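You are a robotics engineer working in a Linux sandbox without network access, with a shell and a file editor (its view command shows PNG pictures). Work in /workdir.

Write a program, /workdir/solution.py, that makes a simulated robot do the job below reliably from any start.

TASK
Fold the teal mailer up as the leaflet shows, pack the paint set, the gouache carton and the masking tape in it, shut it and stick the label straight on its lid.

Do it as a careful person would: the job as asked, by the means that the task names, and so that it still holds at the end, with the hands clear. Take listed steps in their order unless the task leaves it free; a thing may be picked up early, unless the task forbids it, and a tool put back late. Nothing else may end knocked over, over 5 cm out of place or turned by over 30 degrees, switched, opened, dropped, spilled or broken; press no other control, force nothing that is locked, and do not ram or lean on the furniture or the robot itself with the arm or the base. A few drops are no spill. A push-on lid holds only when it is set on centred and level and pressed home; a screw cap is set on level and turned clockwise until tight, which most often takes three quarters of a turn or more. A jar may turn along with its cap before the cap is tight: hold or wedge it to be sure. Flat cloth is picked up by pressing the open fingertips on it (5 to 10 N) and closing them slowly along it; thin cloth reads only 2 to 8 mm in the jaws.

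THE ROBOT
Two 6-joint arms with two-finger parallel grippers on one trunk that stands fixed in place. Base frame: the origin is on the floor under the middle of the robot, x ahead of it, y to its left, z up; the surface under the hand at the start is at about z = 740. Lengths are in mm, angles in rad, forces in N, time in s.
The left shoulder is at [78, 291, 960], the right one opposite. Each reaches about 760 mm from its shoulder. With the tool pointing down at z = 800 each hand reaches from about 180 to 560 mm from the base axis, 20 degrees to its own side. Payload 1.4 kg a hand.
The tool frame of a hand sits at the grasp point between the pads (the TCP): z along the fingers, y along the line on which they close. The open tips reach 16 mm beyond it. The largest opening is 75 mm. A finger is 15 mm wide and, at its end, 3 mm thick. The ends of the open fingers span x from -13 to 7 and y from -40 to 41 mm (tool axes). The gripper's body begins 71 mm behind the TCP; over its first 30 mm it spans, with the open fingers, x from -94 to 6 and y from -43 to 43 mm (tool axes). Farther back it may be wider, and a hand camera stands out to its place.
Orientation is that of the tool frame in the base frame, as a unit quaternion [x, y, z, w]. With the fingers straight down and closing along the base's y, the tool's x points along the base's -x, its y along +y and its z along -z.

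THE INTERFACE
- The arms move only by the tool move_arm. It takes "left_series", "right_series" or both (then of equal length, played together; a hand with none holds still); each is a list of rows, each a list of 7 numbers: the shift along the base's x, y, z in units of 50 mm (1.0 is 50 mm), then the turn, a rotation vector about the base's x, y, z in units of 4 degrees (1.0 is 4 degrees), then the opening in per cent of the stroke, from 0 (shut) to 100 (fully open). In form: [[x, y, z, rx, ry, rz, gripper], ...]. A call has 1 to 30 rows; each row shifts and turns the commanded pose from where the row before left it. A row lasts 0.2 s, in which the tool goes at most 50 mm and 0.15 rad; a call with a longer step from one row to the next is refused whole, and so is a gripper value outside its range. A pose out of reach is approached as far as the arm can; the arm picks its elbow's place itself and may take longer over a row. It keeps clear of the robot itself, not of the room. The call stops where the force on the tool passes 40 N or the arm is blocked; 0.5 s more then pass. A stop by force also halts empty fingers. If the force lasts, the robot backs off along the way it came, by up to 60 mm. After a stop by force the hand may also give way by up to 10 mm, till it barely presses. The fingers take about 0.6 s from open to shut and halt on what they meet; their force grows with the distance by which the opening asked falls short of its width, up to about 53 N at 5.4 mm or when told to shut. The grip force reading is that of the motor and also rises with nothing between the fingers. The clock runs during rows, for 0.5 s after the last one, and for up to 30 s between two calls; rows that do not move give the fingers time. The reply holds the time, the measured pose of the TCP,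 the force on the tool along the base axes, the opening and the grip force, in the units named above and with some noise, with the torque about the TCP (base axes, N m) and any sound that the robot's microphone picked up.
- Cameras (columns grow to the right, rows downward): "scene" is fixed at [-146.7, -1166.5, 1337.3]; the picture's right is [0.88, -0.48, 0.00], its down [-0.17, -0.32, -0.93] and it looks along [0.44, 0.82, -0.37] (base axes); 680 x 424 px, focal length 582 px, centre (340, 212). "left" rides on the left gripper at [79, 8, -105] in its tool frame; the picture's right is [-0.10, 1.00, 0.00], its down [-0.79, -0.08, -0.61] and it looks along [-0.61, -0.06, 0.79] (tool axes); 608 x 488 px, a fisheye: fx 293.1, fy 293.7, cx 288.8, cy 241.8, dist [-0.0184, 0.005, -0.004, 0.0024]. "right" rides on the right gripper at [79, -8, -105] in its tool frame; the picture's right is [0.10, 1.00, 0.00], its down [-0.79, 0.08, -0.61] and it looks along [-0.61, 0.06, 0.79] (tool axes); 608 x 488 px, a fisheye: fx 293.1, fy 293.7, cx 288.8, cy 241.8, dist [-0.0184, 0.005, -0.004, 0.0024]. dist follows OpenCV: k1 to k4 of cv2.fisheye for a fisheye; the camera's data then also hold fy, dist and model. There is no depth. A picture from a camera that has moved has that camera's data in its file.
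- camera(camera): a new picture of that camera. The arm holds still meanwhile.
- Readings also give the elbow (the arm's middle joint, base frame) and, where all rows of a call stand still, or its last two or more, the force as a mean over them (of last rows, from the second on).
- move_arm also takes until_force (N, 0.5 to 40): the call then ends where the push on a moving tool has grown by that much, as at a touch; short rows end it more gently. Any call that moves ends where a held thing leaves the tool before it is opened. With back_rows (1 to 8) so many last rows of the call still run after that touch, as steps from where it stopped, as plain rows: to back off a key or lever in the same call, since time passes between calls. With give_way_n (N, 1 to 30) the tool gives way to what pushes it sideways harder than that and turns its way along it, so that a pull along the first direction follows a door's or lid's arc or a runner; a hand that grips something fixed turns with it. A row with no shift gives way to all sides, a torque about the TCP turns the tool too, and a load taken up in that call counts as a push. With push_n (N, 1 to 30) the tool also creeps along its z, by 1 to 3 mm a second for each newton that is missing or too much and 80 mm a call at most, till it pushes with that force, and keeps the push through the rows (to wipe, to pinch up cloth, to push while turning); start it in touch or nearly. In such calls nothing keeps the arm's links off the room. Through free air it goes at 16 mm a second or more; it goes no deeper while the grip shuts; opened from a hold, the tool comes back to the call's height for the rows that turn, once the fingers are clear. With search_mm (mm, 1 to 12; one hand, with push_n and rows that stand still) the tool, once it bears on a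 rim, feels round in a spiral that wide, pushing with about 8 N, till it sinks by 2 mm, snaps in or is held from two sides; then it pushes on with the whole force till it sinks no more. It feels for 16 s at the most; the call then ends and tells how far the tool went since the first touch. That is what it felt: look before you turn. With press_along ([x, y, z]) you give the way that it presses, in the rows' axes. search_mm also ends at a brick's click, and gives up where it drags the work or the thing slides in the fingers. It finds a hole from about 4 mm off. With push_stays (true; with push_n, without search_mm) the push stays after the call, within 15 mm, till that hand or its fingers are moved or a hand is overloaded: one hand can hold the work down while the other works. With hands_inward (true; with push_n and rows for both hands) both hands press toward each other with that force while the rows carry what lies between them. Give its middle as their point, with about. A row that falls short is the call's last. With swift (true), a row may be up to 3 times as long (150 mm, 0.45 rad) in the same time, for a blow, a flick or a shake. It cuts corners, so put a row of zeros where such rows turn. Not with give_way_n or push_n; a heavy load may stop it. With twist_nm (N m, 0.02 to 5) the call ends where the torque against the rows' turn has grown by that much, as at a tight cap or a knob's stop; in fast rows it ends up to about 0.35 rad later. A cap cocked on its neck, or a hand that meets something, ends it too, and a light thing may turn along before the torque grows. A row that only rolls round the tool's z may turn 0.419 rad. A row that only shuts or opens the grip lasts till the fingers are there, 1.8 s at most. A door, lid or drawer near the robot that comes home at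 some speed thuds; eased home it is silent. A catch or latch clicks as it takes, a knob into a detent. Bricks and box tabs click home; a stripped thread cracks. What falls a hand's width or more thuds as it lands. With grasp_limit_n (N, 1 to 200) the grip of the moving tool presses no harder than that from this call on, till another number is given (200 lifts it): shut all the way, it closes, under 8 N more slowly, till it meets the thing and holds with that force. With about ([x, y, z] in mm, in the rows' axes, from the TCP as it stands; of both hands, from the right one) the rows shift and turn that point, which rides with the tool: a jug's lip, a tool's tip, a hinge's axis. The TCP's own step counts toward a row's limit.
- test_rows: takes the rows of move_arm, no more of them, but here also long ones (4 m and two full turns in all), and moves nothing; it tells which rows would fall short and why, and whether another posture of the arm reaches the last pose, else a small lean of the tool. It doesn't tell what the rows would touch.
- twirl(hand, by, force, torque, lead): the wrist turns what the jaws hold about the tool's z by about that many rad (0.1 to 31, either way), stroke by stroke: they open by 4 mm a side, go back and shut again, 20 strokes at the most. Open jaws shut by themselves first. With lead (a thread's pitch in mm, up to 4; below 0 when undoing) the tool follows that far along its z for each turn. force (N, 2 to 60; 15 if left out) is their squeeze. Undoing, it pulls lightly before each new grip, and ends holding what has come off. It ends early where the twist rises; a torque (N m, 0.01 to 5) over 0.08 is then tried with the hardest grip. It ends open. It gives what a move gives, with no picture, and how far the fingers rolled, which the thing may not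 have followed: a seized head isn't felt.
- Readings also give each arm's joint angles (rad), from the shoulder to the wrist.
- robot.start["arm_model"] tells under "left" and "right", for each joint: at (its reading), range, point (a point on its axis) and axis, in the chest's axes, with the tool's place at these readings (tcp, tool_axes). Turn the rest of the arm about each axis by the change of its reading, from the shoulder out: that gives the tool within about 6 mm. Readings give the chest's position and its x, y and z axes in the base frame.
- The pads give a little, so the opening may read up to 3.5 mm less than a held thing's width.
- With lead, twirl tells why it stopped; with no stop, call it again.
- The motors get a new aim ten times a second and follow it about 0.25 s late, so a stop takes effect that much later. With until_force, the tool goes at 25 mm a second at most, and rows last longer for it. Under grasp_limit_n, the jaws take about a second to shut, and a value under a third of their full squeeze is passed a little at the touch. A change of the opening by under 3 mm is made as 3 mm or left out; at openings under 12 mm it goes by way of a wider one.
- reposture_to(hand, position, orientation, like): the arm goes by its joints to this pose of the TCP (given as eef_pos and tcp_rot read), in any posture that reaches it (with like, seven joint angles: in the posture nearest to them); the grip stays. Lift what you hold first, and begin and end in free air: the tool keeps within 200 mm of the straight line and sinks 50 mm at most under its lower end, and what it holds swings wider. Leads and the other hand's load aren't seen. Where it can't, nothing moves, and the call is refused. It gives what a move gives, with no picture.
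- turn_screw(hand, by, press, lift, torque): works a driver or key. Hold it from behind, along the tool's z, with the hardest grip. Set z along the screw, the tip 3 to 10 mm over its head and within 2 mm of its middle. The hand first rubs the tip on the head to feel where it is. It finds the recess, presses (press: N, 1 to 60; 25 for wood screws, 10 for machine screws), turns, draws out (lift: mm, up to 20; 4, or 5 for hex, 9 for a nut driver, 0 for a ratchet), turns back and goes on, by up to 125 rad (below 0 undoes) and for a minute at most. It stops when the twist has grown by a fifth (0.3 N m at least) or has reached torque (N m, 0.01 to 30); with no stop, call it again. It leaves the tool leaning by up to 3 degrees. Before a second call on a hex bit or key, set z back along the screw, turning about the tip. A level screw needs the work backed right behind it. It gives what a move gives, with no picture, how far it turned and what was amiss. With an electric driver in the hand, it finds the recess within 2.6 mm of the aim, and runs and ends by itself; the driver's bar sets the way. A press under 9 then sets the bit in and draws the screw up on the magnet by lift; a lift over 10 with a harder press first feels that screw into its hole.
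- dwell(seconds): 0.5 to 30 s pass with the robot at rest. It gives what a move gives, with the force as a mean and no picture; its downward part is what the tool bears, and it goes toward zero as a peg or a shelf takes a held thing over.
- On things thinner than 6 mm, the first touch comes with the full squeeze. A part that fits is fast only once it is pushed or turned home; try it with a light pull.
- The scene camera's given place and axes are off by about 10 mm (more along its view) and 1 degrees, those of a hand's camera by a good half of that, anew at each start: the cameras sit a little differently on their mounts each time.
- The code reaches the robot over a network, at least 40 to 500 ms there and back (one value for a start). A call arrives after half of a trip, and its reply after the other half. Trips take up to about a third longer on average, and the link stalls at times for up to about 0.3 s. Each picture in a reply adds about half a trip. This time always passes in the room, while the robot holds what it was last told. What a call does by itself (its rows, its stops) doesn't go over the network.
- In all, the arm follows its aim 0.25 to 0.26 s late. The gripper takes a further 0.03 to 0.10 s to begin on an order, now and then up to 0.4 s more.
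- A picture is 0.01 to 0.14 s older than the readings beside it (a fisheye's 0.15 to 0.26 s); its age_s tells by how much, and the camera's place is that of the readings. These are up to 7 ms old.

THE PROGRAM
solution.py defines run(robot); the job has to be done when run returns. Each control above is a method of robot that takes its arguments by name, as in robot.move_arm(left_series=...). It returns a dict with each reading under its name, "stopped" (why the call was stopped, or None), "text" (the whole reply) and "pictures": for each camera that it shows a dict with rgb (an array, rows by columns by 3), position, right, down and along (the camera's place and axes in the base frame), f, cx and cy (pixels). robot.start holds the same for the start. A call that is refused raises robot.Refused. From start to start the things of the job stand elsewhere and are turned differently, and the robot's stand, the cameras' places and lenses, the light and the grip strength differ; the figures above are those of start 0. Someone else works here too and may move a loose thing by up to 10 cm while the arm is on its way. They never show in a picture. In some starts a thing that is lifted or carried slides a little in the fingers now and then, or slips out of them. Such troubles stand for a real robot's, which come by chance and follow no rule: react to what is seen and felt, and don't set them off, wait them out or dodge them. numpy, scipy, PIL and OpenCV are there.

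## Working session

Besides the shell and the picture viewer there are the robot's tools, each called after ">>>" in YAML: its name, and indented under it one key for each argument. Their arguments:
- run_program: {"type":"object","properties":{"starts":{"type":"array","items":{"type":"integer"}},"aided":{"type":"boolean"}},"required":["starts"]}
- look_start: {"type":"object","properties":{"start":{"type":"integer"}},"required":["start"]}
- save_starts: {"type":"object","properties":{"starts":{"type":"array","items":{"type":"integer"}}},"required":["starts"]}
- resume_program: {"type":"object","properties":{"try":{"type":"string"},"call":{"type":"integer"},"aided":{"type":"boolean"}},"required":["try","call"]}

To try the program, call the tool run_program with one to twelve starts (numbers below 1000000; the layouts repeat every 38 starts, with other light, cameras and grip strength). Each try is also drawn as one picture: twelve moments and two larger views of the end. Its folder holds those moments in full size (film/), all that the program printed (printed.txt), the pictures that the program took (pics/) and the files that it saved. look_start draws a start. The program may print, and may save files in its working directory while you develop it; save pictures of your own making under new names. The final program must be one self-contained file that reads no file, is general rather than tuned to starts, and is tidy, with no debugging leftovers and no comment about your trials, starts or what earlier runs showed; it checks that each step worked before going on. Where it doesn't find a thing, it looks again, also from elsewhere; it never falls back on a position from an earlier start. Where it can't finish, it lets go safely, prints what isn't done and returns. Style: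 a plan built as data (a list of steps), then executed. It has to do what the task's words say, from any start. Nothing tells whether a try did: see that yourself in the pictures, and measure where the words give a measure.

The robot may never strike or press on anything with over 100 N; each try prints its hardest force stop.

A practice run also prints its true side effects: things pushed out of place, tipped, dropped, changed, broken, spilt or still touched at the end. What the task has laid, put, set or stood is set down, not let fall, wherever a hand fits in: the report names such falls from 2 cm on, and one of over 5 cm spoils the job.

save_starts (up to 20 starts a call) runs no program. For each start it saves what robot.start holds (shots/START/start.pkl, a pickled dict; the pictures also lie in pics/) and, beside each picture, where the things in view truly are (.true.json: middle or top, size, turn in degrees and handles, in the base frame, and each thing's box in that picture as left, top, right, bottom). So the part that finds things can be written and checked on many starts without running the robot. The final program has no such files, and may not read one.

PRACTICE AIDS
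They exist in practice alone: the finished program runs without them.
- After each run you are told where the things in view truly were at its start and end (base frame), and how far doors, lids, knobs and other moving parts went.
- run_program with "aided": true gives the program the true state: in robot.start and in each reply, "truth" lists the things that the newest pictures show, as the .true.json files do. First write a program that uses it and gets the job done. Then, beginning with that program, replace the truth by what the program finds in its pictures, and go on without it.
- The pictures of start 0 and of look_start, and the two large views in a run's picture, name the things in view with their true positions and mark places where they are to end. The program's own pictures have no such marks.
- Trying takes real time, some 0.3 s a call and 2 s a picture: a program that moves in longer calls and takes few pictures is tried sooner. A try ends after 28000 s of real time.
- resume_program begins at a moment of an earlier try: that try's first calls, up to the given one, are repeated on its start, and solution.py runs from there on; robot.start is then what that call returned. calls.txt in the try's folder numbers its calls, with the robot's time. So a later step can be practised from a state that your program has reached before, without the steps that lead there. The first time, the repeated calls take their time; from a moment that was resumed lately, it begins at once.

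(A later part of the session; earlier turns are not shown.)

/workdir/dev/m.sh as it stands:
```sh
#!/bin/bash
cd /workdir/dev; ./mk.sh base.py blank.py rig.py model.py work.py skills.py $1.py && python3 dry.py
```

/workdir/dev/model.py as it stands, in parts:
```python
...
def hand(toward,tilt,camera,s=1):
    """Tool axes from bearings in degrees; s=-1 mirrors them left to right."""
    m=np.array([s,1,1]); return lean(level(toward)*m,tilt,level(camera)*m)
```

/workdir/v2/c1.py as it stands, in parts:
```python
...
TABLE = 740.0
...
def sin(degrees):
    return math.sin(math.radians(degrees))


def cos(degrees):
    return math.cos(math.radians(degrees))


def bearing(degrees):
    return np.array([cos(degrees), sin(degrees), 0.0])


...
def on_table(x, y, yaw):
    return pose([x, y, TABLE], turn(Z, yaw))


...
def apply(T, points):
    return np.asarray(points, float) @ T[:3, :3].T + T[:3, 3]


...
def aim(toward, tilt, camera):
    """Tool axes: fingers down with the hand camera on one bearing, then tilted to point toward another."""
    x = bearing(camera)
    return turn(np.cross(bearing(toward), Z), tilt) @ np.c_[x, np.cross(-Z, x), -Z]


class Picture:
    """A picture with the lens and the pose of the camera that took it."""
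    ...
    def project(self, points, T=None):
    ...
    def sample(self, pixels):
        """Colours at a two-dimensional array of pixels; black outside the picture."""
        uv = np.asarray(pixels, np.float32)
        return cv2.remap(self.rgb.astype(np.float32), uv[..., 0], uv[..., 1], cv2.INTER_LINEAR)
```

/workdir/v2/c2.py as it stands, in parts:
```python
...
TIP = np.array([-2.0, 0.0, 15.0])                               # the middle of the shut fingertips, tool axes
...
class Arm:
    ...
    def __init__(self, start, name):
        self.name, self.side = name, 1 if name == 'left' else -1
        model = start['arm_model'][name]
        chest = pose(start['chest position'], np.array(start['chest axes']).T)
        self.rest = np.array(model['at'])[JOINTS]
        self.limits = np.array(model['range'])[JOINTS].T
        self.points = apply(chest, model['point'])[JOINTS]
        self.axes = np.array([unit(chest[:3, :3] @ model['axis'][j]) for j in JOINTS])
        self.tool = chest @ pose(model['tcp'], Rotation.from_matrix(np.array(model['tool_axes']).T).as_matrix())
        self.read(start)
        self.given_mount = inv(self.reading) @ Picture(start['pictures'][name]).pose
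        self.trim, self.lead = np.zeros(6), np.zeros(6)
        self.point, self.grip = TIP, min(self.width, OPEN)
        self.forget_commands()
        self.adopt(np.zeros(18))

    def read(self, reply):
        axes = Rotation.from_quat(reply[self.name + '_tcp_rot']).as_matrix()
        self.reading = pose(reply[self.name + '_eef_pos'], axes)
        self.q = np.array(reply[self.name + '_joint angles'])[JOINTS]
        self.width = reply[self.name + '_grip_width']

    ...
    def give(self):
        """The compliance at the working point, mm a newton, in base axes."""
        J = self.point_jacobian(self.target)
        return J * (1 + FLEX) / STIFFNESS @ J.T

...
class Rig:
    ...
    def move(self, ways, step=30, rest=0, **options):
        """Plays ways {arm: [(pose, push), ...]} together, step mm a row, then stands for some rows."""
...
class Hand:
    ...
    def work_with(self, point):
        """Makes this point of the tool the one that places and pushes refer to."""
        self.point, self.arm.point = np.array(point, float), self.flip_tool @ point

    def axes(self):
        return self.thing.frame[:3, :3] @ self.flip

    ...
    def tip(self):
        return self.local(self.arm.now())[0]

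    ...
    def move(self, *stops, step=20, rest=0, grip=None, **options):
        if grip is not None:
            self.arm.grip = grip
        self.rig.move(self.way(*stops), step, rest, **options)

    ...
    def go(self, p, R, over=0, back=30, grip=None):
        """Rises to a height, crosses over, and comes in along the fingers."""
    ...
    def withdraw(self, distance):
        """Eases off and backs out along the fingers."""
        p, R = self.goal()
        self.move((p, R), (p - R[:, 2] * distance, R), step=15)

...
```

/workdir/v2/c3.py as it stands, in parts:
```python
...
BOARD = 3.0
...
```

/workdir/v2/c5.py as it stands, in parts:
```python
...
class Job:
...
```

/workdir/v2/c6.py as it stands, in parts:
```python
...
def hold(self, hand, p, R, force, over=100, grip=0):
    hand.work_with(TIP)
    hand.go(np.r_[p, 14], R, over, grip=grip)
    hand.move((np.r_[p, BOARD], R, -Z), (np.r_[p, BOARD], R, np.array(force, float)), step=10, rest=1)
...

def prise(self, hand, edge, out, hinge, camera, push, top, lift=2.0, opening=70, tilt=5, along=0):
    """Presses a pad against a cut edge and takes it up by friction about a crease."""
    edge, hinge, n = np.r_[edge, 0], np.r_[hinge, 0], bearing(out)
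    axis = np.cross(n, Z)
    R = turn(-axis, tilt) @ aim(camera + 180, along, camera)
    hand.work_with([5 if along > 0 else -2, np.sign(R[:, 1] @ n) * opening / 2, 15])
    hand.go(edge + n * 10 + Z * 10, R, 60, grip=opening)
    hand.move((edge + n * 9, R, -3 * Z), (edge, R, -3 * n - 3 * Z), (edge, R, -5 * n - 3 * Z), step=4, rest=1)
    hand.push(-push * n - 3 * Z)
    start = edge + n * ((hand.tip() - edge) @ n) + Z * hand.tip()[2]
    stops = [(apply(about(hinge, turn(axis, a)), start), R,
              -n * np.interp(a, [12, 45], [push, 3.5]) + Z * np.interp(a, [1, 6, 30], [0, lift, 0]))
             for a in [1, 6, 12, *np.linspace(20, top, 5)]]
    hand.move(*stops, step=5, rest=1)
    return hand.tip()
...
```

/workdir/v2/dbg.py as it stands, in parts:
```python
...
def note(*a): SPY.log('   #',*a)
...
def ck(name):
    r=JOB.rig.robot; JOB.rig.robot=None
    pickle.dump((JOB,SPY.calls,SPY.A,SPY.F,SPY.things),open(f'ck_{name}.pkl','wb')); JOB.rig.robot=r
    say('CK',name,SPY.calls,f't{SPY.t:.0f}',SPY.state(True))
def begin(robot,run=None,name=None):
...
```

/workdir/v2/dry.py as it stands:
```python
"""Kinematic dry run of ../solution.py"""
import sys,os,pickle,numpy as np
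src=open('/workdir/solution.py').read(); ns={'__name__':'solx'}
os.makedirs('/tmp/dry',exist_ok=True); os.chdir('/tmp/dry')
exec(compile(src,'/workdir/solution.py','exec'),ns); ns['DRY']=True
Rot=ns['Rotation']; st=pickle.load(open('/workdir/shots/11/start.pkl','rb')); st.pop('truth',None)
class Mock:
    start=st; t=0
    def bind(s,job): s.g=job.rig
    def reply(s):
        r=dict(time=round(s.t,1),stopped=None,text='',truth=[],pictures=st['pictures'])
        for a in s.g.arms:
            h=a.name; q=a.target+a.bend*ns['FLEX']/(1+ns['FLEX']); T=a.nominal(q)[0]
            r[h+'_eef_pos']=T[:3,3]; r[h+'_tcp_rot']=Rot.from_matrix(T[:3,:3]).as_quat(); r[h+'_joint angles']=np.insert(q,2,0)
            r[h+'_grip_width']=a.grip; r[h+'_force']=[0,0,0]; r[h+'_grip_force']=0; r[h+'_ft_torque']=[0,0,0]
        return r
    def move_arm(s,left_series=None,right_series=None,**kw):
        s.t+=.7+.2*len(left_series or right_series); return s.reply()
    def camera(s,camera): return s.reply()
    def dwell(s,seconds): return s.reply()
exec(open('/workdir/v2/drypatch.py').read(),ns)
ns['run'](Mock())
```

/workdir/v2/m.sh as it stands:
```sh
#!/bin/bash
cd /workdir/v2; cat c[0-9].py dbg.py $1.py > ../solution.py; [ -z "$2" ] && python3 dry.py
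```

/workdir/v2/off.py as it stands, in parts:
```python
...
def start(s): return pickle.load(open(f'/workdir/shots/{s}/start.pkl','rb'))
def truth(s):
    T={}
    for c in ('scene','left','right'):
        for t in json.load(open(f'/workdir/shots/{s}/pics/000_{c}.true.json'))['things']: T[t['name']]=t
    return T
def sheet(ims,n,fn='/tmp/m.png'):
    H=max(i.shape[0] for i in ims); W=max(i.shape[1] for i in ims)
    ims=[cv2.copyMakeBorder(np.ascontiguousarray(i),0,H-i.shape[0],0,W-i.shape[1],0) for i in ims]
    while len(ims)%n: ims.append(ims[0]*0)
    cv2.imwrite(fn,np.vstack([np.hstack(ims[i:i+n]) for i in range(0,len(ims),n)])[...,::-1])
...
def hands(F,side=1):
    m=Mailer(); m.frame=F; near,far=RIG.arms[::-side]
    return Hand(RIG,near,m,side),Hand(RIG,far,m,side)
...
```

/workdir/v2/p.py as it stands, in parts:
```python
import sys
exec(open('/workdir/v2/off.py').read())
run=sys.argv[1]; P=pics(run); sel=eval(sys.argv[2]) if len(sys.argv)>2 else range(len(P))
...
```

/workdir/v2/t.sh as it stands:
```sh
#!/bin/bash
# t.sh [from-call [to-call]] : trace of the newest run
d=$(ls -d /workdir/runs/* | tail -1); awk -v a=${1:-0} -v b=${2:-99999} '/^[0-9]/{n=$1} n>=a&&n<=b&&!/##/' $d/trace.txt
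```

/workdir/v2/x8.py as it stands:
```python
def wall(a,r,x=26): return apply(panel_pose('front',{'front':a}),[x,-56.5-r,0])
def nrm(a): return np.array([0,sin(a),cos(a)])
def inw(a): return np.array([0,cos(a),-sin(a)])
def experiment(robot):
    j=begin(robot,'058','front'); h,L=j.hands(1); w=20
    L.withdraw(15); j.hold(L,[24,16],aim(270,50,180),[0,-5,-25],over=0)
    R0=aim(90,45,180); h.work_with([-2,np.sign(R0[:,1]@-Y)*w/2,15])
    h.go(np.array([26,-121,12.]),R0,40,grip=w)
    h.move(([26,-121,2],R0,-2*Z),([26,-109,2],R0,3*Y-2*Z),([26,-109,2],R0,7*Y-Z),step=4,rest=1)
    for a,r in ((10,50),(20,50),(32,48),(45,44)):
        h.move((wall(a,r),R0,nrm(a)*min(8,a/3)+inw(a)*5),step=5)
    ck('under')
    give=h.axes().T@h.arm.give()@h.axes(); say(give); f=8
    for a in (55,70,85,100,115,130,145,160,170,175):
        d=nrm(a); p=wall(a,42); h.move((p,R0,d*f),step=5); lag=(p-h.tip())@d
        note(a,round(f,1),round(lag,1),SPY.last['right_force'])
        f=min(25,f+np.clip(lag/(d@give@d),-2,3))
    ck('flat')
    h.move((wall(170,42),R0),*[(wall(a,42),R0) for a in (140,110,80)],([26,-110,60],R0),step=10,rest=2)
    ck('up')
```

>>> resume_program:
  try: "058_start11"
  call: 96
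  aided: true

```text
start 11: the program ran to its end; ended at 257 s after 22 calls; force stops 0; side effects: pc mailer is still touched; picture: runs/059_start11/film.png
truly, at the start (base frame, mm): teal mailer middle [424.0, 25.0, 741.0], turned -67.0 degrees; paint set middle [518.0, 330.0, 750.0], turned 20.0 degrees; teal mailer inside top [428.0, 27.0, 743.0], turned -67.0 degrees; gouache carton middle [405.0, 340.0, 751.0], turned 161.0 degrees; masking tape middle [441.0, 507.0, 749.0], turned 161.0 degrees; label middle [473.0, -305.0, 815.0], turned -85.0 degrees; teal mailer left inner wall middle [353.0, 193.0, 741.0], turned to 0.0 degrees (shut 90.0, open 0.0); sienna watercolour pan middle [393.0, -558.0, 752.0], turned -91.0 degrees; teal mailer left wall top middle [365.0, 165.0, 741.0], turned to 0.0 degrees (shut 90.0, open 0.0); teal mailer left outer wall middle [377.0, 136.0, 741.0], turned to -0.0 degrees (shut 90.0, open 0.0); lime watercolour pan middle [457.0, -557.0, 752.0], turned -84.0 degrees; rose watercolour pan middle [393.0, -603.0, 752.0], turned -90.0 degrees; teal mailer left front ear middle [303.0, 98.0, 741.0], turned to -0.0 degrees (shut 90.0, open 0.0); label feeder middle [523.0, -301.0, 777.0], turned -85.0 degrees; teal mailer left back ear middle [455.0, 163.0, 741.0], turned to 0.0 degrees (shut 90.0, open 0.0); grey watercolour pan middle [457.0, -605.0, 752.0], turned -93.0 degrees
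truly, at the end (base frame, mm): teal mailer middle [381.0, -32.0, 741.0], turned 3.0 degrees; paint set middle [518.0, 330.0, 750.0], turned 20.0 degrees; teal mailer inside top [380.0, -28.0, 743.0], turned 3.0 degrees; gouache carton middle [405.0, 340.0, 751.0], turned 161.0 degrees; masking tape middle [441.0, 507.0, 749.0], turned 161.0 degrees; label middle [473.0, -305.0, 815.0], turned -85.0 degrees; teal mailer back wall middle [376.0, 52.0, 741.0], turned to 0.0 degrees (shut 90.0, open 0.0); teal mailer front wall middle [386.0, -115.0, 744.0], turned to 4.3 degrees (shut 90.0, open 0.0); teal mailer right outer wall middle [502.0, -25.0, 742.0], turned to 0.1 degrees (shut 90.0, open 0.0); teal mailer right back ear middle [490.0, 57.0, 742.0], turned to 0.1 degrees (shut 90.0, open 0.0); teal mailer right front ear middle [500.0, -108.0, 743.0], turned to 0.0 degrees (shut 90.0, open 0.0); teal mailer right wall top middle [532.0, -23.0, 742.0], turned to 0.2 degrees (shut 90.0, open 0.0); teal mailer lid middle [371.0, 134.0, 741.0], turned to -0.0 degrees (shut 90.0, open 0.0); teal mailer left outer wall middle [260.0, -39.0, 742.0], turned to 0.0 degrees (shut 90.0, open 0.0); teal mailer left back ear middle [261.0, 44.0, 742.0], turned to 0.1 degrees (shut 90.0, open 0.0); teal mailer left front ear middle [271.0, -121.0, 743.0], turned to 0.1 degrees (shut 90.0, open 0.0)
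truly, parts that move: teal mailer left inner wall turns from 90 (shut) to 0 (open) degrees: 0 at the start, 0 to 0 on the way, 0 at the end; teal mailer left wall top turns from 90 (shut) to 0 (open) degrees: 0 at the start, 0 to 0.1 on the way, 0.1 at the end; teal mailer left outer wall turns from 90 (shut) to 0 (open) degrees: -0 at the start, -0 to 0.9 on the way, 0 at the end; teal mailer left front ear turns from 90 (shut) to 0 (open) degrees: -0 at the start, -0 to 0.1 on the way, 0.1 at the end; teal mailer left back ear turns from 90 (shut) to 0 (open) degrees: 0 at the start, 0 to 0.1 on the way, 0.1 at the end; teal mailer right inner wall turns from 90 (shut) to 0 (open) degrees: 0 at the start, 0 to 0 on the way, 0 at the end; teal mailer right front ear turns from 90 (shut) to 0 (open) degrees: -0 at the start, -0 to 0.5 on the way, 0 at the end; teal mailer right wall top turns from 90 (shut) to 0 (open) degrees: 0.3 at the start, 0.2 to 0.7 on the way, 0.2 at the end
CK under 107 t241 fr=4 @=(381,-32,741,3,0)
[[ 7.5 -0.5  0.9]
 [-0.5  3.8  1.9]
 [ 0.9  1.9  4. ]]
CK flat 117 t253 fr=4 @=(381,-32,741,3,0)
CK up 118 t257 fr=4 @=(381,-32,741,3,0)
END 118 t257 fr=4 @=(381,-32,741,3,0) []
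```

```bash
cd /workdir/v2; ./t.sh
```

```text
97 L 24,-10,12 e0,0,-1 w0 | 
98 L 22,39,32 e-2,0,-1 w0 | 
99 L 24,14,16 e0,-2,2 w0 | 
100 L 25,11,10 e1,-5,7 f-0,-5,-25 w0 | @=(381,-32,741,3,0)
101 R 27,-144,35 e1,-2,2 w20 | 
102 R 31,-138,38 e5,-17,26 w20 | 
103 R 26,-85,19 e0,24,17 f0,7,-1 w20 | 
104 R 25,-81,29 e-1,25,21 f-0,6,2 w20 | 
105 R 25,-72,50 e-1,32,32 f-0,7,5 w20 | 
106 R 22,-60,59 e-4,38,33 f0,8,4 w20 | 
107 R 21,-52,59 e-5,36,28 f0,9,2 w20 | 
 [-0.5  3.8  1.9]
 [ 0.9  1.9  4. ]]
108 R 26,-51,67 e-0,31,32 f0,7,5 w20 | 
   # 55 8 -43.9 [0.1, -0.1, -1.2]
109 R 24,-49,61 e-2,23,21 f0,6,2 w20 | 
   # 70 6.0 -28.7 [2.7, -0.9, -0.5]
110 R 25,-47,53 e-1,14,10 f0,4,0 w20 | 
   # 85 4.0 -15.3 [2.2, -1.3, 0.2]
111 R 23,-45,43 e-3,5,-0 f-0,2,-0 w20 | 
   # 100 2.0 -5.4 [-3.7, 0.3, 0.2]
112 R 25,-41,39 e-1,-1,-1 f-0,0,-0 w20 | 
   # 115 0.3 0.5 [-2.7, -0.9, 0.6]
113 R 23,-31,34 e-3,-1,-1 f0,0,-0 w20 | 
   # 130 0.5 0.0 [-0.7, -0.1, 1.1]
114 R 24,-24,25 e-2,-1,-2 f-0,0,-0 w20 | 
   # 145 0.5 -0.5 [-4.2, -0.4, 2.1]
115 R 27,-18,19 e1,-1,1 f0,0,-0 w20 | 
   # 160 0.3 1.6 [-0.6, -0.2, 0.4]
116 R 26,-18,7 e-0,-2,-3 f-0,0,-1 w20 | 
   # 170 0.9 -2.4 [-0.6, -0.2, 1.0]
117 R 26,-16,6 e0,-1,-1 f0,0,-0 w20 | 
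   # 175 0.2 -0.9 [-3.5, -1.5, 1.8]
118 R 26,-112,57 e-0,-2,-3 w20 | 
```

```bash
cd /workdir/v2; sed -i 's/x=26)/x=-26)/; s/\[26,/[-26,/g; s/\[24,16\]/[-24,16]/; s/R0=aim(90,45,180)/R0=aim(90,30,180)/' x8.py; sed -i 's/d=nrm(a); p=wall(a,42);/R0=aim(90,np.interp(a,[90,160],[30,45]),180); d=nrm(a); p=wall(a,42);/; s/,SPY.last\[.right_force.\])/)/' x8.py; ./m.sh x8 | tail -1; cat > /tmp/b.py <<'E'
exec(open('/workdir/v2/off.py').read())
ims=[]
for s in range(38):
    S=start(s); P=Picture(S['pictures']['scene']); c=6.5
    xs,ys=np.arange(850,50,-c),np.arange(700,-620,-c)
    g=np.stack([*np.meshgrid(xs,ys,indexing='ij'),np.full((len(xs),len(ys)),TABLE)],-1)
    im=P.sample(P.project(g)).astype(np.uint8).copy(); px=lambda p:(int((700-p[1])/c),int((850-p[0])/c))
    T=truth(s)
    for n,col in (('label feeder',(255,0,255)),('paint set',(255,0,0)),('gouache carton',(0,0,255)),('masking tape',(255,255,0))):
        if n in T:
            t=T[n]; F=on_table(*t['centre'][:2],t.get('yaw',0)); a,b=np.array(t['size'][:2])/2
            cv2.polylines(im,[np.array([px(p) for p in apply(F,[[a,b,0],[a,-b,0],[-a,-b,0],[-a,b,0]])])],True,col,1)
    for x in (200,400,600): cv2.circle(im,px((x,0)),1,(0,0,0),-1)
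    cv2.circle(im,px((400,300)),1,(0,0,0),-1);cv2.circle(im,px((400,-300)),1,(0,0,0),-1)
    cv2.putText(im,str(s),(2,12),0,.45,(255,255,255),1); ims.append(im)
sheet(ims,6)
E
python3 /tmp/b.py
```

```text
END 118 t37 @=(381,-31,741,3,0) []
```

>>> resume_program:
  try: "058_start11"
  call: 96
  aided: true

```text
start 11: the program ran to its end; ended at 257 s after 22 calls; force stops 0; side effects: pc mailer is still touched; picture: runs/060_start11/film.png
truly, at the start (base frame, mm): teal mailer middle [424.0, 25.0, 741.0], turned -67.0 degrees; paint set middle [518.0, 330.0, 750.0], turned 20.0 degrees; teal mailer inside top [428.0, 27.0, 743.0], turned -67.0 degrees; gouache carton middle [405.0, 340.0, 751.0], turned 161.0 degrees; masking tape middle [441.0, 507.0, 749.0], turned 161.0 degrees; label middle [473.0, -305.0, 815.0], turned -85.0 degrees; teal mailer left inner wall middle [353.0, 193.0, 741.0], turned to 0.0 degrees (shut 90.0, open 0.0); sienna watercolour pan middle [393.0, -558.0, 752.0], turned -91.0 degrees; teal mailer left wall top middle [365.0, 165.0, 741.0], turned to 0.0 degrees (shut 90.0, open 0.0); teal mailer left outer wall middle [377.0, 136.0, 741.0], turned to -0.0 degrees (shut 90.0, open 0.0); lime watercolour pan middle [457.0, -557.0, 752.0], turned -84.0 degrees; rose watercolour pan middle [393.0, -603.0, 752.0], turned -90.0 degrees; teal mailer left front ear middle [303.0, 98.0, 741.0], turned to -0.0 degrees (shut 90.0, open 0.0); label feeder middle [523.0, -301.0, 777.0], turned -85.0 degrees; teal mailer left back ear middle [455.0, 163.0, 741.0], turned to 0.0 degrees (shut 90.0, open 0.0); grey watercolour pan middle [457.0, -605.0, 752.0], turned -93.0 degrees
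truly, at the end (base frame, mm): teal mailer middle [381.0, -32.0, 741.0], turned 3.0 degrees; paint set middle [518.0, 330.0, 750.0], turned 20.0 degrees; teal mailer inside top [380.0, -28.0, 743.0], turned 3.0 degrees; gouache carton middle [405.0, 340.0, 751.0], turned 161.0 degrees; masking tape middle [441.0, 507.0, 749.0], turned 161.0 degrees; label middle [473.0, -305.0, 815.0], turned -85.0 degrees; teal mailer back wall middle [376.0, 53.0, 741.0], turned to 0.0 degrees (shut 90.0, open 0.0); teal mailer front wall middle [384.0, -89.0, 769.0], turned to 87.3 degrees (shut 90.0, open 0.0); teal mailer left outer wall middle [260.0, -39.0, 741.0], turned to -0.0 degrees (shut 90.0, open 0.0); teal mailer left front ear middle [275.0, -110.0, 767.0], turned to -36.3 degrees (shut 90.0, open 0.0); teal mailer left back ear middle [261.0, 44.0, 742.0], turned to 0.1 degrees (shut 90.0, open 0.0); teal mailer left wall top middle [229.0, -40.0, 742.0], turned to 0.1 degrees (shut 90.0, open 0.0); teal mailer lid middle [371.0, 135.0, 741.0], turned to -0.0 degrees (shut 90.0, open 0.0); teal mailer right outer wall middle [501.0, -24.0, 742.0], turned to 0.1 degrees (shut 90.0, open 0.0); teal mailer right back ear middle [490.0, 58.0, 742.0], turned to 0.1 degrees (shut 90.0, open 0.0); teal mailer right front ear middle [495.0, -97.0, 767.0], turned to -36.3 degrees (shut 90.0, open 0.0)
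truly, parts that move: teal mailer left inner wall turns from 90 (shut) to 0 (open) degrees: 0 at the start, 0 to 0 on the way, 0 at the end; teal mailer left wall top turns from 90 (shut) to 0 (open) degrees: 0 at the start, 0 to 0.1 on the way, 0.1 at the end; teal mailer left outer wall turns from 90 (shut) to 0 (open) degrees: -0 at the start, -0 to -0 on the way, -0 at the end; teal mailer left front ear turns from 90 (shut) to 0 (open) degrees: -0 at the start, -64.6 to 0.1 on the way, -36.3 at the end; teal mailer left back ear turns from 90 (shut) to 0 (open) degrees: 0 at the start, 0 to 0.1 on the way, 0.1 at the end; teal mailer front wall turns from 90 (shut) to 0 (open) degrees: 4.3 at the start, 4.3 to 157.9 on the way, 87.3 at the end; teal mailer back wall turns from 90 (shut) to 0 (open) degrees: -0 at the start, -0 to -0 on the way, 0 at the end; teal mailer right outer wall turns from 90 (shut) to 0 (open) degrees: 0.1 at the start, 0.1 to 0.1 on the way, 0.1 at the end
CK under 107 t241 fr=74 @=(381,-32,741,3,0)
[[9.  0.4 0.9]
 [0.4 4.4 1.8]
 [0.9 1.8 2.7]]
CK flat 117 t252 FEl=-65 FEr=-65 fr=158 @=(381,-32,741,3,0)
CK up 118 t257 FEl=-36 FEr=-36 fr=87 @=(381,-32,741,3,0)
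END 118 t257 FEl=-36 FEr=-36 fr=87 @=(381,-32,741,3,0) []
```

```bash
cd /workdir/v2; ./t.sh
```

```text
97 L 23,-10,10 e-1,1,-3 w0 | 
98 L -24,36,34 e-0,-3,1 w0 | 
99 L -24,14,16 e-0,-2,2 w0 | 
100 L -23,10,10 e1,-6,7 f-0,-5,-25 w0 | 
101 R -26,-136,38 e0,-0,-0 w20 | @=(381,-32,741,3,0)
102 R -26,-123,11 e-0,-2,-1 w20 | 
103 R -23,-106,4 e3,3,2 f0,7,-1 w21 | fr=8
104 R -24,-104,11 e2,2,3 f-0,6,2 w21 | fr=17
105 R -24,-98,26 e2,6,9 f-0,7,5 w21 | fr=33
106 R -24,-80,40 e2,18,14 f0,8,4 w20 | fr=58
107 R -24,-68,45 e2,20,13 f0,9,2 w20 | fr=74
 [0.4 4.4 1.8]
 [0.9 1.8 2.7]]
108 R -25,-67,45 e1,15,10 f0,7,5 w21 | fr=76
   # 55 8 -18.0
109 R -25,-63,45 e1,10,5 f0,6,2 w20 | fr=82
   # 70 6.0 -10.8
110 R -25,-61,46 e1,1,2 f0,4,0 w20 | fr=84
   # 85 4.0 -1.4
111 R -25,-52,45 e1,-1,2 f-0,4,-1 w20 | fr=97
   # 100 3.7 1.1
112 R -27,-42,39 e-1,-2,-1 f-0,4,-2 w20 | fr=112
   # 115 4.0 1.5
113 R -25,-33,34 e1,-2,-1 f-0,3,-3 w20 | fr=128
   # 130 4.6 1.3
114 R -25,-28,31 e1,-6,4 f0,3,-4 w20 | FEl=-4 FEr=-4 fr=137
   # 145 5.2 6.3
115 R -24,-26,29 e2,-8,12 f-0,3,-8 w20 | FEl=-18 FEr=-18 fr=143
   # 160 8.2 13.8
116 R -23,-25,27 e3,-9,17 f0,2,-11 w19 | FEl=-31 FEr=-31 fr=148
   # 170 11.2 18.0
117 R -23,-21,22 e3,-6,15 f0,1,-14 w19 | FEl=-65 FEr=-65 fr=158
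   # 175 14.2 15.8
118 R -25,-111,60 e1,-1,-0 w20 | FEl=-36 FEr=-36 fr=87
```

View /tmp/m.png

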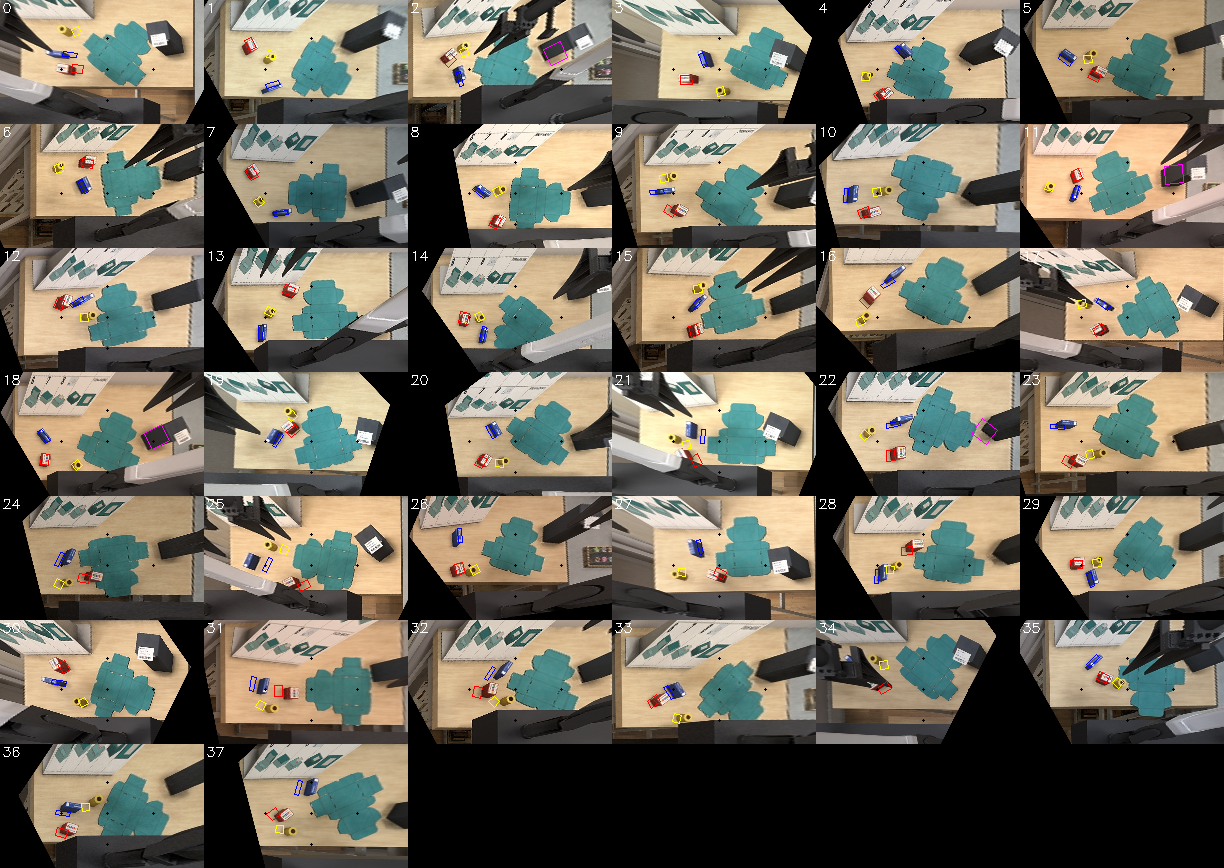

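```bash
cd /workdir/v2; python3 - <<'E'
s=open('c6.py').read()
s=s[:s.index('def prise(')]+'''def arc(crease, out, angle, r):
    """A point r from a crease on the outer face of a panel at this angle, the face's normal and the way up the panel."""
    up = bearing(out) * cos(angle) + Z * sin(angle)
    normal = Z * cos(angle) - bearing(out) * sin(angle)
    return np.r_[crease, BOARD / 2] + up * r - normal * BOARD / 2, normal, up


def pad(R, out, opening):
    """The end of the pad of the finger that lies toward a bearing."""
    return TIP + Y * np.sign(R[:, 1] @ bearing(out)) * opening / 2


def prise(self, hand, crease, out, width, R, push, lift, top, opening=40):
    """Presses a pad against a panel's cut edge and takes it up by friction."""
    edge, _, n = arc(crease, out, 0, width)
    hand.work_with(pad(R, out, opening))
    hand.go(edge + n * 10 + Z * 10, R, 60, grip=opening)
    hand.move((edge + n * 9, R, -3 * Z), (edge, R, -3 * n - 3 * Z), (edge, R, -push * n - 3 * Z), step=4, rest=1)
    start = hand.tip() - edge
    arcs = [arc(crease, out, a, width + start @ n) for a in np.linspace(0, top, 4)[1:]]
    hand.move((edge + start, R, -push * n), *[(p + Z * start[2], R, normal * lift - up * push) for p, normal, up in arcs],
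              step=max(12, width / 6), rest=1)
    note('prised', hand.tip() - arcs[-1][0])
    hand.move((hand.tip() + n * 10, R), (arcs[-1][0] + n * (20 + width * (1 - cos(top))), R))
Job.prise = prise


def swing(self, hand, crease, out, stops, force, most):
    """Pushes a panel round its crease through stops (angle, radius, tool axes), as hard as it takes."""
    for k, (angle, r, R) in enumerate(stops + stops[-1:] * 3):
        p, normal, _ = arc(crease, out, angle, r)
        hand.move((p, R, force * normal), step=max(6, r / 8))
        lag, towards = (p - hand.tip()) @ normal, hand.axes() @ normal
        note(angle, round(force, 1), round(lag, 1))
        if k >= len(stops) - 1 and (lag < 1.5 or force == most):
            break
        force = np.clip(force + np.clip(lag / (towards @ hand.arm.give() @ towards), -2, 3), 0, most)
    return force
Job.swing = swing
'''
open('c6.py','w').write(s)
E
cat > x9.py <<'E'
def experiment(robot):
    j=begin(robot,'058','w'); h,L=j.hands(1); c=(0,56.5)
    j.hold(h,[0,5],aim(90,50,180),[0,2,-20]); ck('held')
    j.prise(L,c,90,211,aim(270,5,180),4,1,35); ck('pried')
    R=aim(270,35,180); L.work_with(pad(R,90,40)); L.go(np.array([0,280,10.]),R,60,grip=40)
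    L.move(([0,280,3],R),([0,255,3],R),step=5)
    L.move(*[(arc(c,90,a,r)[0],R,arc(c,90,a,r)[1]) for a,r in ((5,195),(15,190),(30,188),(45,186),(60,186),(80,186),(100,186),(115,186))],step=25,rest=1)
    ck('lifted')
    L.move(*[(arc(c,90,a,r)[0],R) for a,r in ((100,186),(80,186),(60,190),(45,230))],step=25,rest=1)
    ck('let')
    L.work_with(TIP); R=lambda a:aim(270,np.interp(a,[55,130],[72,25]),180)
    L.move(([0,240,110],R(50)),grip=0); L.move(([0,130,45],R(50)),(arc(c,90,50,46)[0],R(50)),step=15)
    f=j.swing(L,c,90,[(a,46,R(a)) for a in (60,75,90,105,118,128)],3,8); ck('128')
    h.withdraw(110)
    j.swing(L,c,90,[(a,46,R(a)) for a in (138,147)],f,11); ck('147')
    L.move(*[(arc(c,90,a,46)[0],R(a)) for a in (147,120,90,65)],([0,150,80],R(65)),step=12,rest=1); ck('back')
E
./m.sh x9 | tail -1; grep -v '^   #' /tmp/dry/trace.txt
```

```text
END 112 t57 @=(381,-31,742,3,0) []
88 R 0,-18,33 e0,0,0 w0 | 
89 R -0,5,14 e0,0,0 w0 | 
90 R 0,5,3 e-0,0,-0 f0,2,-20 w0 | 
91 L -0,280,40 e0,0,0 w40 | 
92 L 0,278,10 e0,0,0 w40 | 
93 L -0,268,-0 e0,0,0 f-0,-4,-3 w40 | 
94 L -0,230,121 e0,0,0 f-0,-4,-1 w40 | 
95 L -0,288,121 e0,0,0 w40 | 
96 L -0,297,35 e0,0,0 w40 | 
97 L 0,280,10 e0,0,0 w40 | 
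98 L -0,255,3 e0,0,0 w40 | 
99 L -0,-21,171 e0,-0,0 f-0,-1,-0 w40 | 
100 L 0,220,163 e0,0,0 w40 | 
101 L 0,240,110 e0,0,0 w0 | 
102 L -0,87,36 e0,0,0 w0 | 
103 L -0,81,41 e0,0,0 f-0,-3,2 w0 | 
104 L -0,70,46 e0,0,0 f-0,-3,1 w0 | 
105 L -0,58,47 e-0,0,0 f-0,-3,0 w0 | 
106 L -0,46,46 e0,0,0 f-0,-3,-1 w0 | 
107 L -0,36,43 e0,-0,0 f-0,-3,-1 w0 | 
108 L -0,29,39 e0,0,-0 f-0,-2,-2 w0 | 
109 R -0,-79,74 e0,0,0 w0 | 
110 L -0,23,33 e0,0,0 f-0,-2,-2 w0 | 
111 L 0,19,28 e0,0,0 f-0,-2,-3 w0 | 
112 L 0,150,80 e0,0,0 w0 | 
```

```bash
cd /workdir/v2; python3 - <<'E'
s=open('x9.py').read()
s=s.replace("for a,r in ((100,186),(80,186),(60,190),(45,230))],step=25,rest=1)","for a,r in ((100,186),(80,190),(62,195),(60,250),(40,260))],step=25,rest=1)")
open('x9.py','w').write(s)
E
./m.sh x9 | tail -1
```

```text
END 112 t58 @=(381,-31,742,3,0) []
```

>>> resume_program:
  try: "058_start11"
  call: 87
  aided: true

```text
start 11: the program ran to its end; ended at 257 s after 28 calls; force stops 0; side effects: none; picture: runs/061_start11/film.png
truly, at the start (base frame, mm): teal mailer middle [424.0, 25.0, 741.0], turned -67.0 degrees; paint set middle [518.0, 330.0, 750.0], turned 20.0 degrees; teal mailer inside top [428.0, 27.0, 743.0], turned -67.0 degrees; gouache carton middle [405.0, 340.0, 751.0], turned 161.0 degrees; masking tape middle [441.0, 507.0, 749.0], turned 161.0 degrees; label middle [473.0, -305.0, 815.0], turned -85.0 degrees; teal mailer left inner wall middle [353.0, 193.0, 741.0], turned to 0.0 degrees (shut 90.0, open 0.0); sienna watercolour pan middle [393.0, -558.0, 752.0], turned -91.0 degrees; teal mailer left wall top middle [365.0, 165.0, 741.0], turned to 0.0 degrees (shut 90.0, open 0.0); teal mailer left outer wall middle [377.0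, 136.0, 741.0], turned to -0.0 degrees (shut 90.0, open 0.0); lime watercolour pan middle [457.0, -557.0, 752.0], turned -84.0 degrees; rose watercolour pan middle [393.0, -603.0, 752.0], turned -90.0 degrees; teal mailer left front ear middle [303.0, 98.0, 741.0], turned to -0.0 degrees (shut 90.0, open 0.0); label feeder middle [523.0, -301.0, 777.0], turned -85.0 degrees; teal mailer left back ear middle [455.0, 163.0, 741.0], turned to 0.0 degrees (shut 90.0, open 0.0); grey watercolour pan middle [457.0, -605.0, 752.0], turned -93.0 degrees
truly, at the end (base frame, mm): teal mailer middle [385.0, -88.0, 741.0], turned 3.0 degrees; paint set middle [518.0, 330.0, 750.0], turned 20.0 degrees; teal mailer inside top [385.0, -84.0, 743.0], turned 3.0 degrees; gouache carton middle [405.0, 340.0, 751.0], turned 161.0 degrees; masking tape middle [441.0, 507.0, 749.0], turned 161.0 degrees; label middle [473.0, -305.0, 815.0], turned -85.0 degrees; teal mailer front wall middle [390.0, -172.0, 742.0], turned to 0.2 degrees (shut 90.0, open 0.0); teal mailer lid middle [381.0, -19.0, 849.0], turned to 21.1 degrees (shut 90.0, open 0.0); teal mailer back wall middle [382.0, -24.0, 768.0], turned to 72.6 degrees (shut 90.0, open 0.0); teal mailer left front ear middle [275.0, -177.0, 742.0], turned to 0.1 degrees (shut 90.0, open 0.0); teal mailer left outer wall middle [264.0, -95.0, 741.0], turned to -0.0 degrees (shut 90.0, open 0.0); teal mailer left lid wing middle [279.0, -25.0, 850.0], turned to 0.6 degrees (shut 90.0, open 0.0); teal mailer tuck flap middle [382.0, -25.0, 927.0], turned to 1.2 degrees (shut 90.0, open 0.0); teal mailer right front ear middle [504.0, -165.0, 742.0], turned to 0.0 degrees (shut 90.0, open 0.0); teal mailer right lid wing middle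 [483.0, -14.0, 850.0], turned to 0.4 degrees (shut 90.0, open 0.0); teal mailer right outer wall middle [506.0, -82.0, 742.0], turned to 0.0 degrees (shut 90.0, open 0.0)
truly, parts that move: teal mailer left inner wall turns from 90 (shut) to 0 (open) degrees: 0 at the start, 0 to 0 on the way, 0 at the end; teal mailer left wall top turns from 90 (shut) to 0 (open) degrees: 0 at the start, 0 to 0.1 on the way, 0.1 at the end; teal mailer left outer wall turns from 90 (shut) to 0 (open) degrees: -0 at the start, -0 to 0.9 on the way, -0 at the end; teal mailer left front ear turns from 90 (shut) to 0 (open) degrees: -0 at the start, -0 to 0.1 on the way, 0.1 at the end; teal mailer left back ear turns from 90 (shut) to 0 (open) degrees: 0 at the start, 0 to 0.1 on the way, 0.1 at the end; teal mailer right inner wall turns from 90 (shut) to 0 (open) degrees: 0 at the start, 0 to 0 on the way, 0 at the end; teal mailer right front ear turns from 90 (shut) to 0 (open) degrees: -0 at the start, -0 to 0.5 on the way, 0 at the end; teal mailer right wall top turns from 90 (shut) to 0 (open) degrees: 0.3 at the start, 0.2 to 0.7 on the way, 0.2 at the end
CK held 90 t206 @=(381,-31,741,3,0)
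CK pried 95 t217 ba=1 li=1 @=(381,-31,741,3,0)
CK lifted 99 t228 Wl=1 ba=74 li=54 fl=3 @=(381,-31,741,3,0)
CK let 100 t232 Wl=1 ba=32 li=54 fl=1 @=(381,-31,741,3,0)
CK 128 111 t247 Wl=1 ba=130 li=8 fl=1 @=(381,-31,741,3,0)
CK 147 114 t253 Wl=1 ba=73 li=21 fl=1 @=(385,-88,741,3,0)
CK back 115 t257 Wl=1 ba=73 li=21 fl=1 @=(385,-88,741,3,0)
END 115 t257 Wl=1 ba=73 li=21 fl=1 @=(385,-88,741,3,0) []
```

```bash
cd /workdir/v2; ./t.sh
```

```text
88 R -2,-18,34 e-2,0,0 w0 | 
89 R -1,4,15 e-1,-1,1 w0 | 
90 R 4,6,9 e4,1,6 f0,2,-20 w0 | @=(381,-31,741,3,0)
91 L 1,278,40 e1,-2,0 w40 | 
92 L 1,276,11 e1,-1,1 w40 | 
93 L 2,269,2 e2,1,2 f-0,-4,-3 w41 | 
94 L 6,214,124 e6,-17,-1 f-0,-4,-1 w40 | ba=1 li=1
   # prised [  5.7 -17.2   1.9]
95 L 0,288,122 e0,-2,0 w40 | 
96 L 1,296,34 e1,-1,-0 w40 | 
97 L -0,279,10 e-0,-1,-0 w40 | Wl=1
98 L 2,264,4 e2,9,1 w40 | li=3
99 L 1,-21,173 e1,0,2 f-0,-1,-0 w40 | ba=74 li=54 fl=3
100 L 2,255,169 e2,-1,1 w40 | ba=32 fl=1
101 L 3,239,112 e3,-1,2 w0 | li=25
102 L 3,89,33 e3,2,-3 w0 | ba=47 li=24
103 L 2,80,38 e2,-1,-2 f-0,-3,2 w0 | ba=60
   # 60 3 0.6
104 L 1,72,42 e1,2,-3 f-0,-3,1 w0 | ba=72
   # 75 3.2 2.8
105 L 1,58,46 e1,0,-2 f-0,-4,0 w0 | ba=91
   # 90 4.0 0.2
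106 L 1,42,49 e1,-4,3 f-0,-4,-1 w0 | ba=110
   # 105 4.1 -3.3
107 L 2,34,47 e2,-2,4 f-0,-2,-1 w0 | ba=120
   # 118 2.8 0.2
108 L 1,29,45 e1,-0,6 f-0,-2,-2 w0 | ba=126 li=15
   # 128 2.9 3.6
109 L 2,28,44 e2,-2,5 f-0,-4,-3 w0 | ba=128 li=12
   # 128 4.6 1.7
110 L 2,28,43 e2,-2,5 f-0,-4,-3 w0 | li=11
   # 128 5.4 1.6
111 L 2,26,42 e2,-3,3 f-0,-5,-4 w0 | ba=130 li=8
   # 128 6.1 -0.6
112 R 1,-81,72 e1,-2,-2 w0 | ba=77 li=21 @=(385,-87,741,4,0)
113 L -1,13,30 e-1,-10,-4 f-0,-4,-5 w0 !li,fl,Wr | ba=73 @=(385,-88,741,3,0)
   # 138 6.1 -9.6
114 L -1,15,22 e-1,-4,-6 f-0,-2,-3 w0 !li,Wr,fl | 
   # 147 4.1 -6.9
115 L 1,148,81 e1,-2,1 w0 | 
```

```bash
cd /workdir/v2; cat > x9.py <<'E'
def experiment(robot):
    j=begin(robot,'058','w'); h,L=j.hands(1); c=(0,56.5)
    j.hold(h,[0,-22],aim(90,20,180),[0,2,-20]); ck('held')
    j.prise(L,c,90,211,aim(270,5,180),3,1,42); ck('pried')
    R=aim(270,35,180); L.work_with(pad(R,90,40)); L.go(np.array([0,280,10.]),R,60,grip=40)
    L.move(([0,280,3],R),([0,255,3],R),step=5)
    L.move(*[(arc(c,90,a,r)[0],R,arc(c,90,a,r)[1]) for a,r in ((5,195),(15,190),(30,188),(45,186),(60,186),(75,186),(88,186))],step=25,rest=1)
    L.move(*[(arc(c,90,a,r)[0],R) for a,r in ((65,190),(45,195),(42,250))],step=25,rest=1)
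    ck('let')
    L.work_with(TIP); R=lambda a:aim(270,np.interp(a,[55,120],[72,35]),180)
    L.move(([0,260,70],R(50)),grip=0); L.move(([0,140,28],R(50)),(arc(c,90,45,46)[0],R(50)),step=15)
    f=j.swing(L,c,90,[(a,44,R(a)) for a in (60,75,90,105,118,128,138,147)],3,14); ck('147')
    L.move(*[(arc(c,90,a,44)[0],R(a)) for a in (147,120,90,65)],([0,150,80],R(65)),step=12,rest=1); ck('back')
    h.withdraw(120); L.go(np.array([0,220,280.]),aim(0,0,180),back=0); 
    c=(0,-56.5)
    h.go(np.array([-26,-150,150.]),aim(90,5,180),back=0)
    L.work_with(TIP); L.go(np.array([-26,10,14.]),aim(0,0,180),280,grip=0); j.hold(L,[-26,10],aim(0,0,180),[0,-2,-20],over=0); ck('held2')
    c=(-26,-56.5)
    j.prise(h,c,270,54.5,aim(90,5,180),8,3,40); ck('pried2')
E
./m.sh x9 | tail -1; grep '!\|GAP\|JOI\|BODY' /tmp/dry/trace.txt
```

```text
END 124 t84 @=(381,-31,742,3,0) [(120, ['GAP32/-3']), (121, ['GAP29/-7']), (122, ['GAP19/-10']), (123, ['GAP7/-21']), (124, ['GAP11/-15'])]
120 R -26,-124,40 e0,0,0 w40 |  GAP32/-3
121 R -26,-121,10 e0,0,0 w40 |  GAP29/-7
122 R -26,-111,-0 e0,0,0 f0,8,-3 w40 |  GAP19/-10
123 R -26,-99,35 e0,-0,-0 f0,8,-3 w40 |  GAP7/-21
124 R -26,-132,35 e0,0,0 w40 |  GAP11/-15
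   ## END 124 t84 @=(381,-31,742,3,0) [(120, ['GAP32/-3']), (121, ['GAP29/-7']), (122, ['GAP19/-10']), (123, ['GAP7/-21']), (124, ['GAP11/-15'])]
```

>>> resume_program:
  try: "058_start11"
  call: 87
  aided: true

```text
start 11: the program ran to its end; ended at 271 s after 33 calls; force stops 0; side effects: none; picture: runs/062_start11/film.png
truly, at the start (base frame, mm): teal mailer middle [424.0, 25.0, 741.0], turned -67.0 degrees; paint set middle [518.0, 330.0, 750.0], turned 20.0 degrees; teal mailer inside top [428.0, 27.0, 743.0], turned -67.0 degrees; gouache carton middle [405.0, 340.0, 751.0], turned 161.0 degrees; masking tape middle [441.0, 507.0, 749.0], turned 161.0 degrees; label middle [473.0, -305.0, 815.0], turned -85.0 degrees; teal mailer left inner wall middle [353.0, 193.0, 741.0], turned to 0.0 degrees (shut 90.0, open 0.0); sienna watercolour pan middle [393.0, -558.0, 752.0], turned -91.0 degrees; teal mailer left wall top middle [365.0, 165.0, 741.0], turned to 0.0 degrees (shut 90.0, open 0.0); teal mailer left outer wall middle [377.0, 136.0, 741.0], turned to -0.0 degrees (shut 90.0, open 0.0); lime watercolour pan middle [457.0, -557.0, 752.0], turned -84.0 degrees; rose watercolour pan middle [393.0, -603.0, 752.0], turned -90.0 degrees; teal mailer left front ear middle [303.0, 98.0, 741.0], turned to -0.0 degrees (shut 90.0, open 0.0); label feeder middle [523.0, -301.0, 777.0], turned -85.0 degrees; teal mailer left back ear middle [455.0, 163.0, 741.0], turned to 0.0 degrees (shut 90.0, open 0.0); grey watercolour pan middle [457.0, -605.0, 752.0], turned -93.0 degrees
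truly, at the end (base frame, mm): teal mailer middle [386.0, -77.0, 742.0], turned -2.0 degrees; paint set middle [518.0, 330.0, 750.0], turned 20.0 degrees; teal mailer inside top [387.0, -73.0, 743.0], turned -2.0 degrees; gouache carton middle [405.0, 340.0, 751.0], turned 161.0 degrees; masking tape middle [441.0, 507.0, 749.0], turned 161.0 degrees; label middle [473.0, -305.0, 815.0], turned -85.0 degrees; teal mailer back wall middle [389.0, 7.0, 742.0], turned to 0.0 degrees (shut 90.0, open 0.0); teal mailer left back ear middle [275.0, 10.0, 742.0], turned to 0.5 degrees (shut 90.0, open 0.0); teal mailer left outer wall middle [265.0, -72.0, 742.0], turned to 0.0 degrees (shut 90.0, open 0.0); teal mailer lid middle [392.0, 88.0, 755.0], turned to 14.6 degrees (shut 90.0, open 0.0); teal mailer left wall top middle [235.0, -71.0, 742.0], turned to 0.1 degrees (shut 90.0, open 0.0); teal mailer left lid wing middle [290.0, 93.0, 756.0], turned to 0.3 degrees (shut 90.0, open 0.0); teal mailer front wall middle [383.0, -160.0, 742.0], turned to 0.1 degrees (shut 90.0, open 0.0); teal mailer left inner wall middle [204.0, -70.0, 742.0], turned to 0.0 degrees (shut 90.0, open 0.0); teal mailer left front ear middle [269.0, -155.0, 742.0], turned to 0.1 degrees (shut 90.0, open 0.0); teal mailer right back ear middle [504.0, 2.0, 742.0], turned to 0.4 degrees (shut 90.0, open 0.0)
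truly, parts that move: teal mailer left inner wall turns from 90 (shut) to 0 (open) degrees: 0 at the start, 0 to 0 on the way, 0 at the end; teal mailer left wall top turns from 90 (shut) to 0 (open) degrees: 0 at the start, 0 to 0.1 on the way, 0.1 at the end; teal mailer left outer wall turns from 90 (shut) to 0 (open) degrees: -0 at the start, -0 to 0.1 on the way, 0 at the end; teal mailer left front ear turns from 90 (shut) to 0 (open) degrees: -0 at the start, -0 to 0.1 on the way, 0.1 at the end; teal mailer left back ear turns from 90 (shut) to 0 (open) degrees: 0 at the start, 0 to 0.5 on the way, 0.5 at the end; teal mailer tuck flap turns from 90 (shut) to 0 (open) degrees: 0 at the start, 0 to 132.3 on the way, 61.3 at the end; teal mailer left lid wing turns from 90 (shut) to 0 (open) degrees: 0.3 at the start, 0.3 to 0.3 on the way, 0.3 at the end; teal mailer lid turns from 90 (shut) to 0 (open) degrees: 0 at the start, 0 to 34.2 on the way, 14.6 at the end
CK held 90 t206 @=(381,-31,741,3,0)
CK pried 95 t216 @=(381,-31,741,3,0)
CK let 100 t229 fl=1 @=(381,-31,741,3,0)
CK 147 110 t244 li=31 fl=132 @=(387,-94,741,-2,0)
CK back 111 t248 li=13 fl=61 @=(387,-94,741,-2,0)
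CK held2 119 t269 li=15 fl=61 @=(386,-77,742,-2,0)
TROUBLE a move was cut short: stopped in row 5 (left hand): the arm was blocked (forearm on the other arm); the commanded pose is now the measured one
END 120 t271 li=15 fl=61 @=(386,-77,742,-2,0) [(120, ['GAP32/-3', 'STOP a move was cut short: stopped in row 5 (left hand): the arm was blocked (forearm on the other arm); the commanded pose is now the measured one'])]
```

```bash
cd /workdir/v2; ./t.sh 93
```

```text
93 L 1,269,3 e1,2,3 f-0,-3,-3 w41 | 
94 L 6,203,143 e6,-13,-2 f-0,-3,-1 w40 | 
   # prised [  5.6 -12.5   0.8]
95 L 0,289,143 e0,-0,1 w40 | 
96 L 1,296,34 e1,-1,-1 w40 | 
97 L 1,279,10 e1,-1,0 w40 | 
98 L 1,269,3 e1,14,0 w40 | 
99 L 1,59,193 e1,-5,6 f-0,-1,0 w40 | 
100 L 1,244,169 e1,1,2 w40 | fl=1
101 L 2,260,72 e2,0,2 w0 | li=24
102 L 36,126,29 e36,36,-4 w0 !li,fl | li=9 fl=4 @=(387,-81,741,-1,0)
103 L 34,110,52 e34,30,13 f-0,-3,2 w0 | li=16 fl=8 @=(387,-91,741,-1,0)
   # 60 3 19.5
104 L 33,88,83 e33,18,39 f-0,-6,2 w0 | li=31 fl=9 @=(387,-95,741,-2,0)
   # 75 6.0 7.7
105 L 19,33,86 e19,-25,40 f-0,-8,0 w0 | li=32 fl=84
   # 90 8.5 -24.8
106 L 20,27,68 e20,-19,24 f-0,-6,-2 w0 | li=33 fl=94
   # 105 6.5 -12.5
107 L 19,26,54 e19,-11,13 f-0,-4,-2 w0 | li=34 fl=102
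   # 118 4.5 -3.9
108 L 18,25,47 e18,-5,10 f-0,-2,-2 w0 | fl=107
   # 128 2.5 2.0
109 L 19,22,38 e19,-3,6 f-0,-3,-3 w0 | li=33 fl=119 @=(387,-94,741,-2,0)
   # 138 3.7 2.9
110 L 17,20,26 e17,-1,-0 f-0,-3,-5 w0 | li=31 fl=132
   # 147 5.6 -0.8
111 L 2,150,80 e2,-0,0 w0 | li=13 fl=61
112 R 2,-64,115 e2,-1,-1 w0 | li=15 @=(386,-77,741,-2,0)
113 L 3,220,282 e2,0,2 w0 | 
114 R -26,-150,150 e-0,0,-0 w0 | 
115 L -26,9,46 e0,-1,2 w0 | 
116 L -26,8,17 e0,-2,3 w0 | 
117 L -25,8,42 e1,-2,-2 w0 | 
118 L -26,10,14 e0,0,0 w0 | 
119 L -25,5,9 e1,-5,6 f-0,-2,-20 w0 | @=(386,-77,742,-2,0)
120 R -23,-128,141 e0,0,0 w40 |  GAP32/-3 STOP a move was cut short: stopped in row 5 (left hand): the arm was blocked (forearm on the other arm); the commanded pose is now the measured one
```

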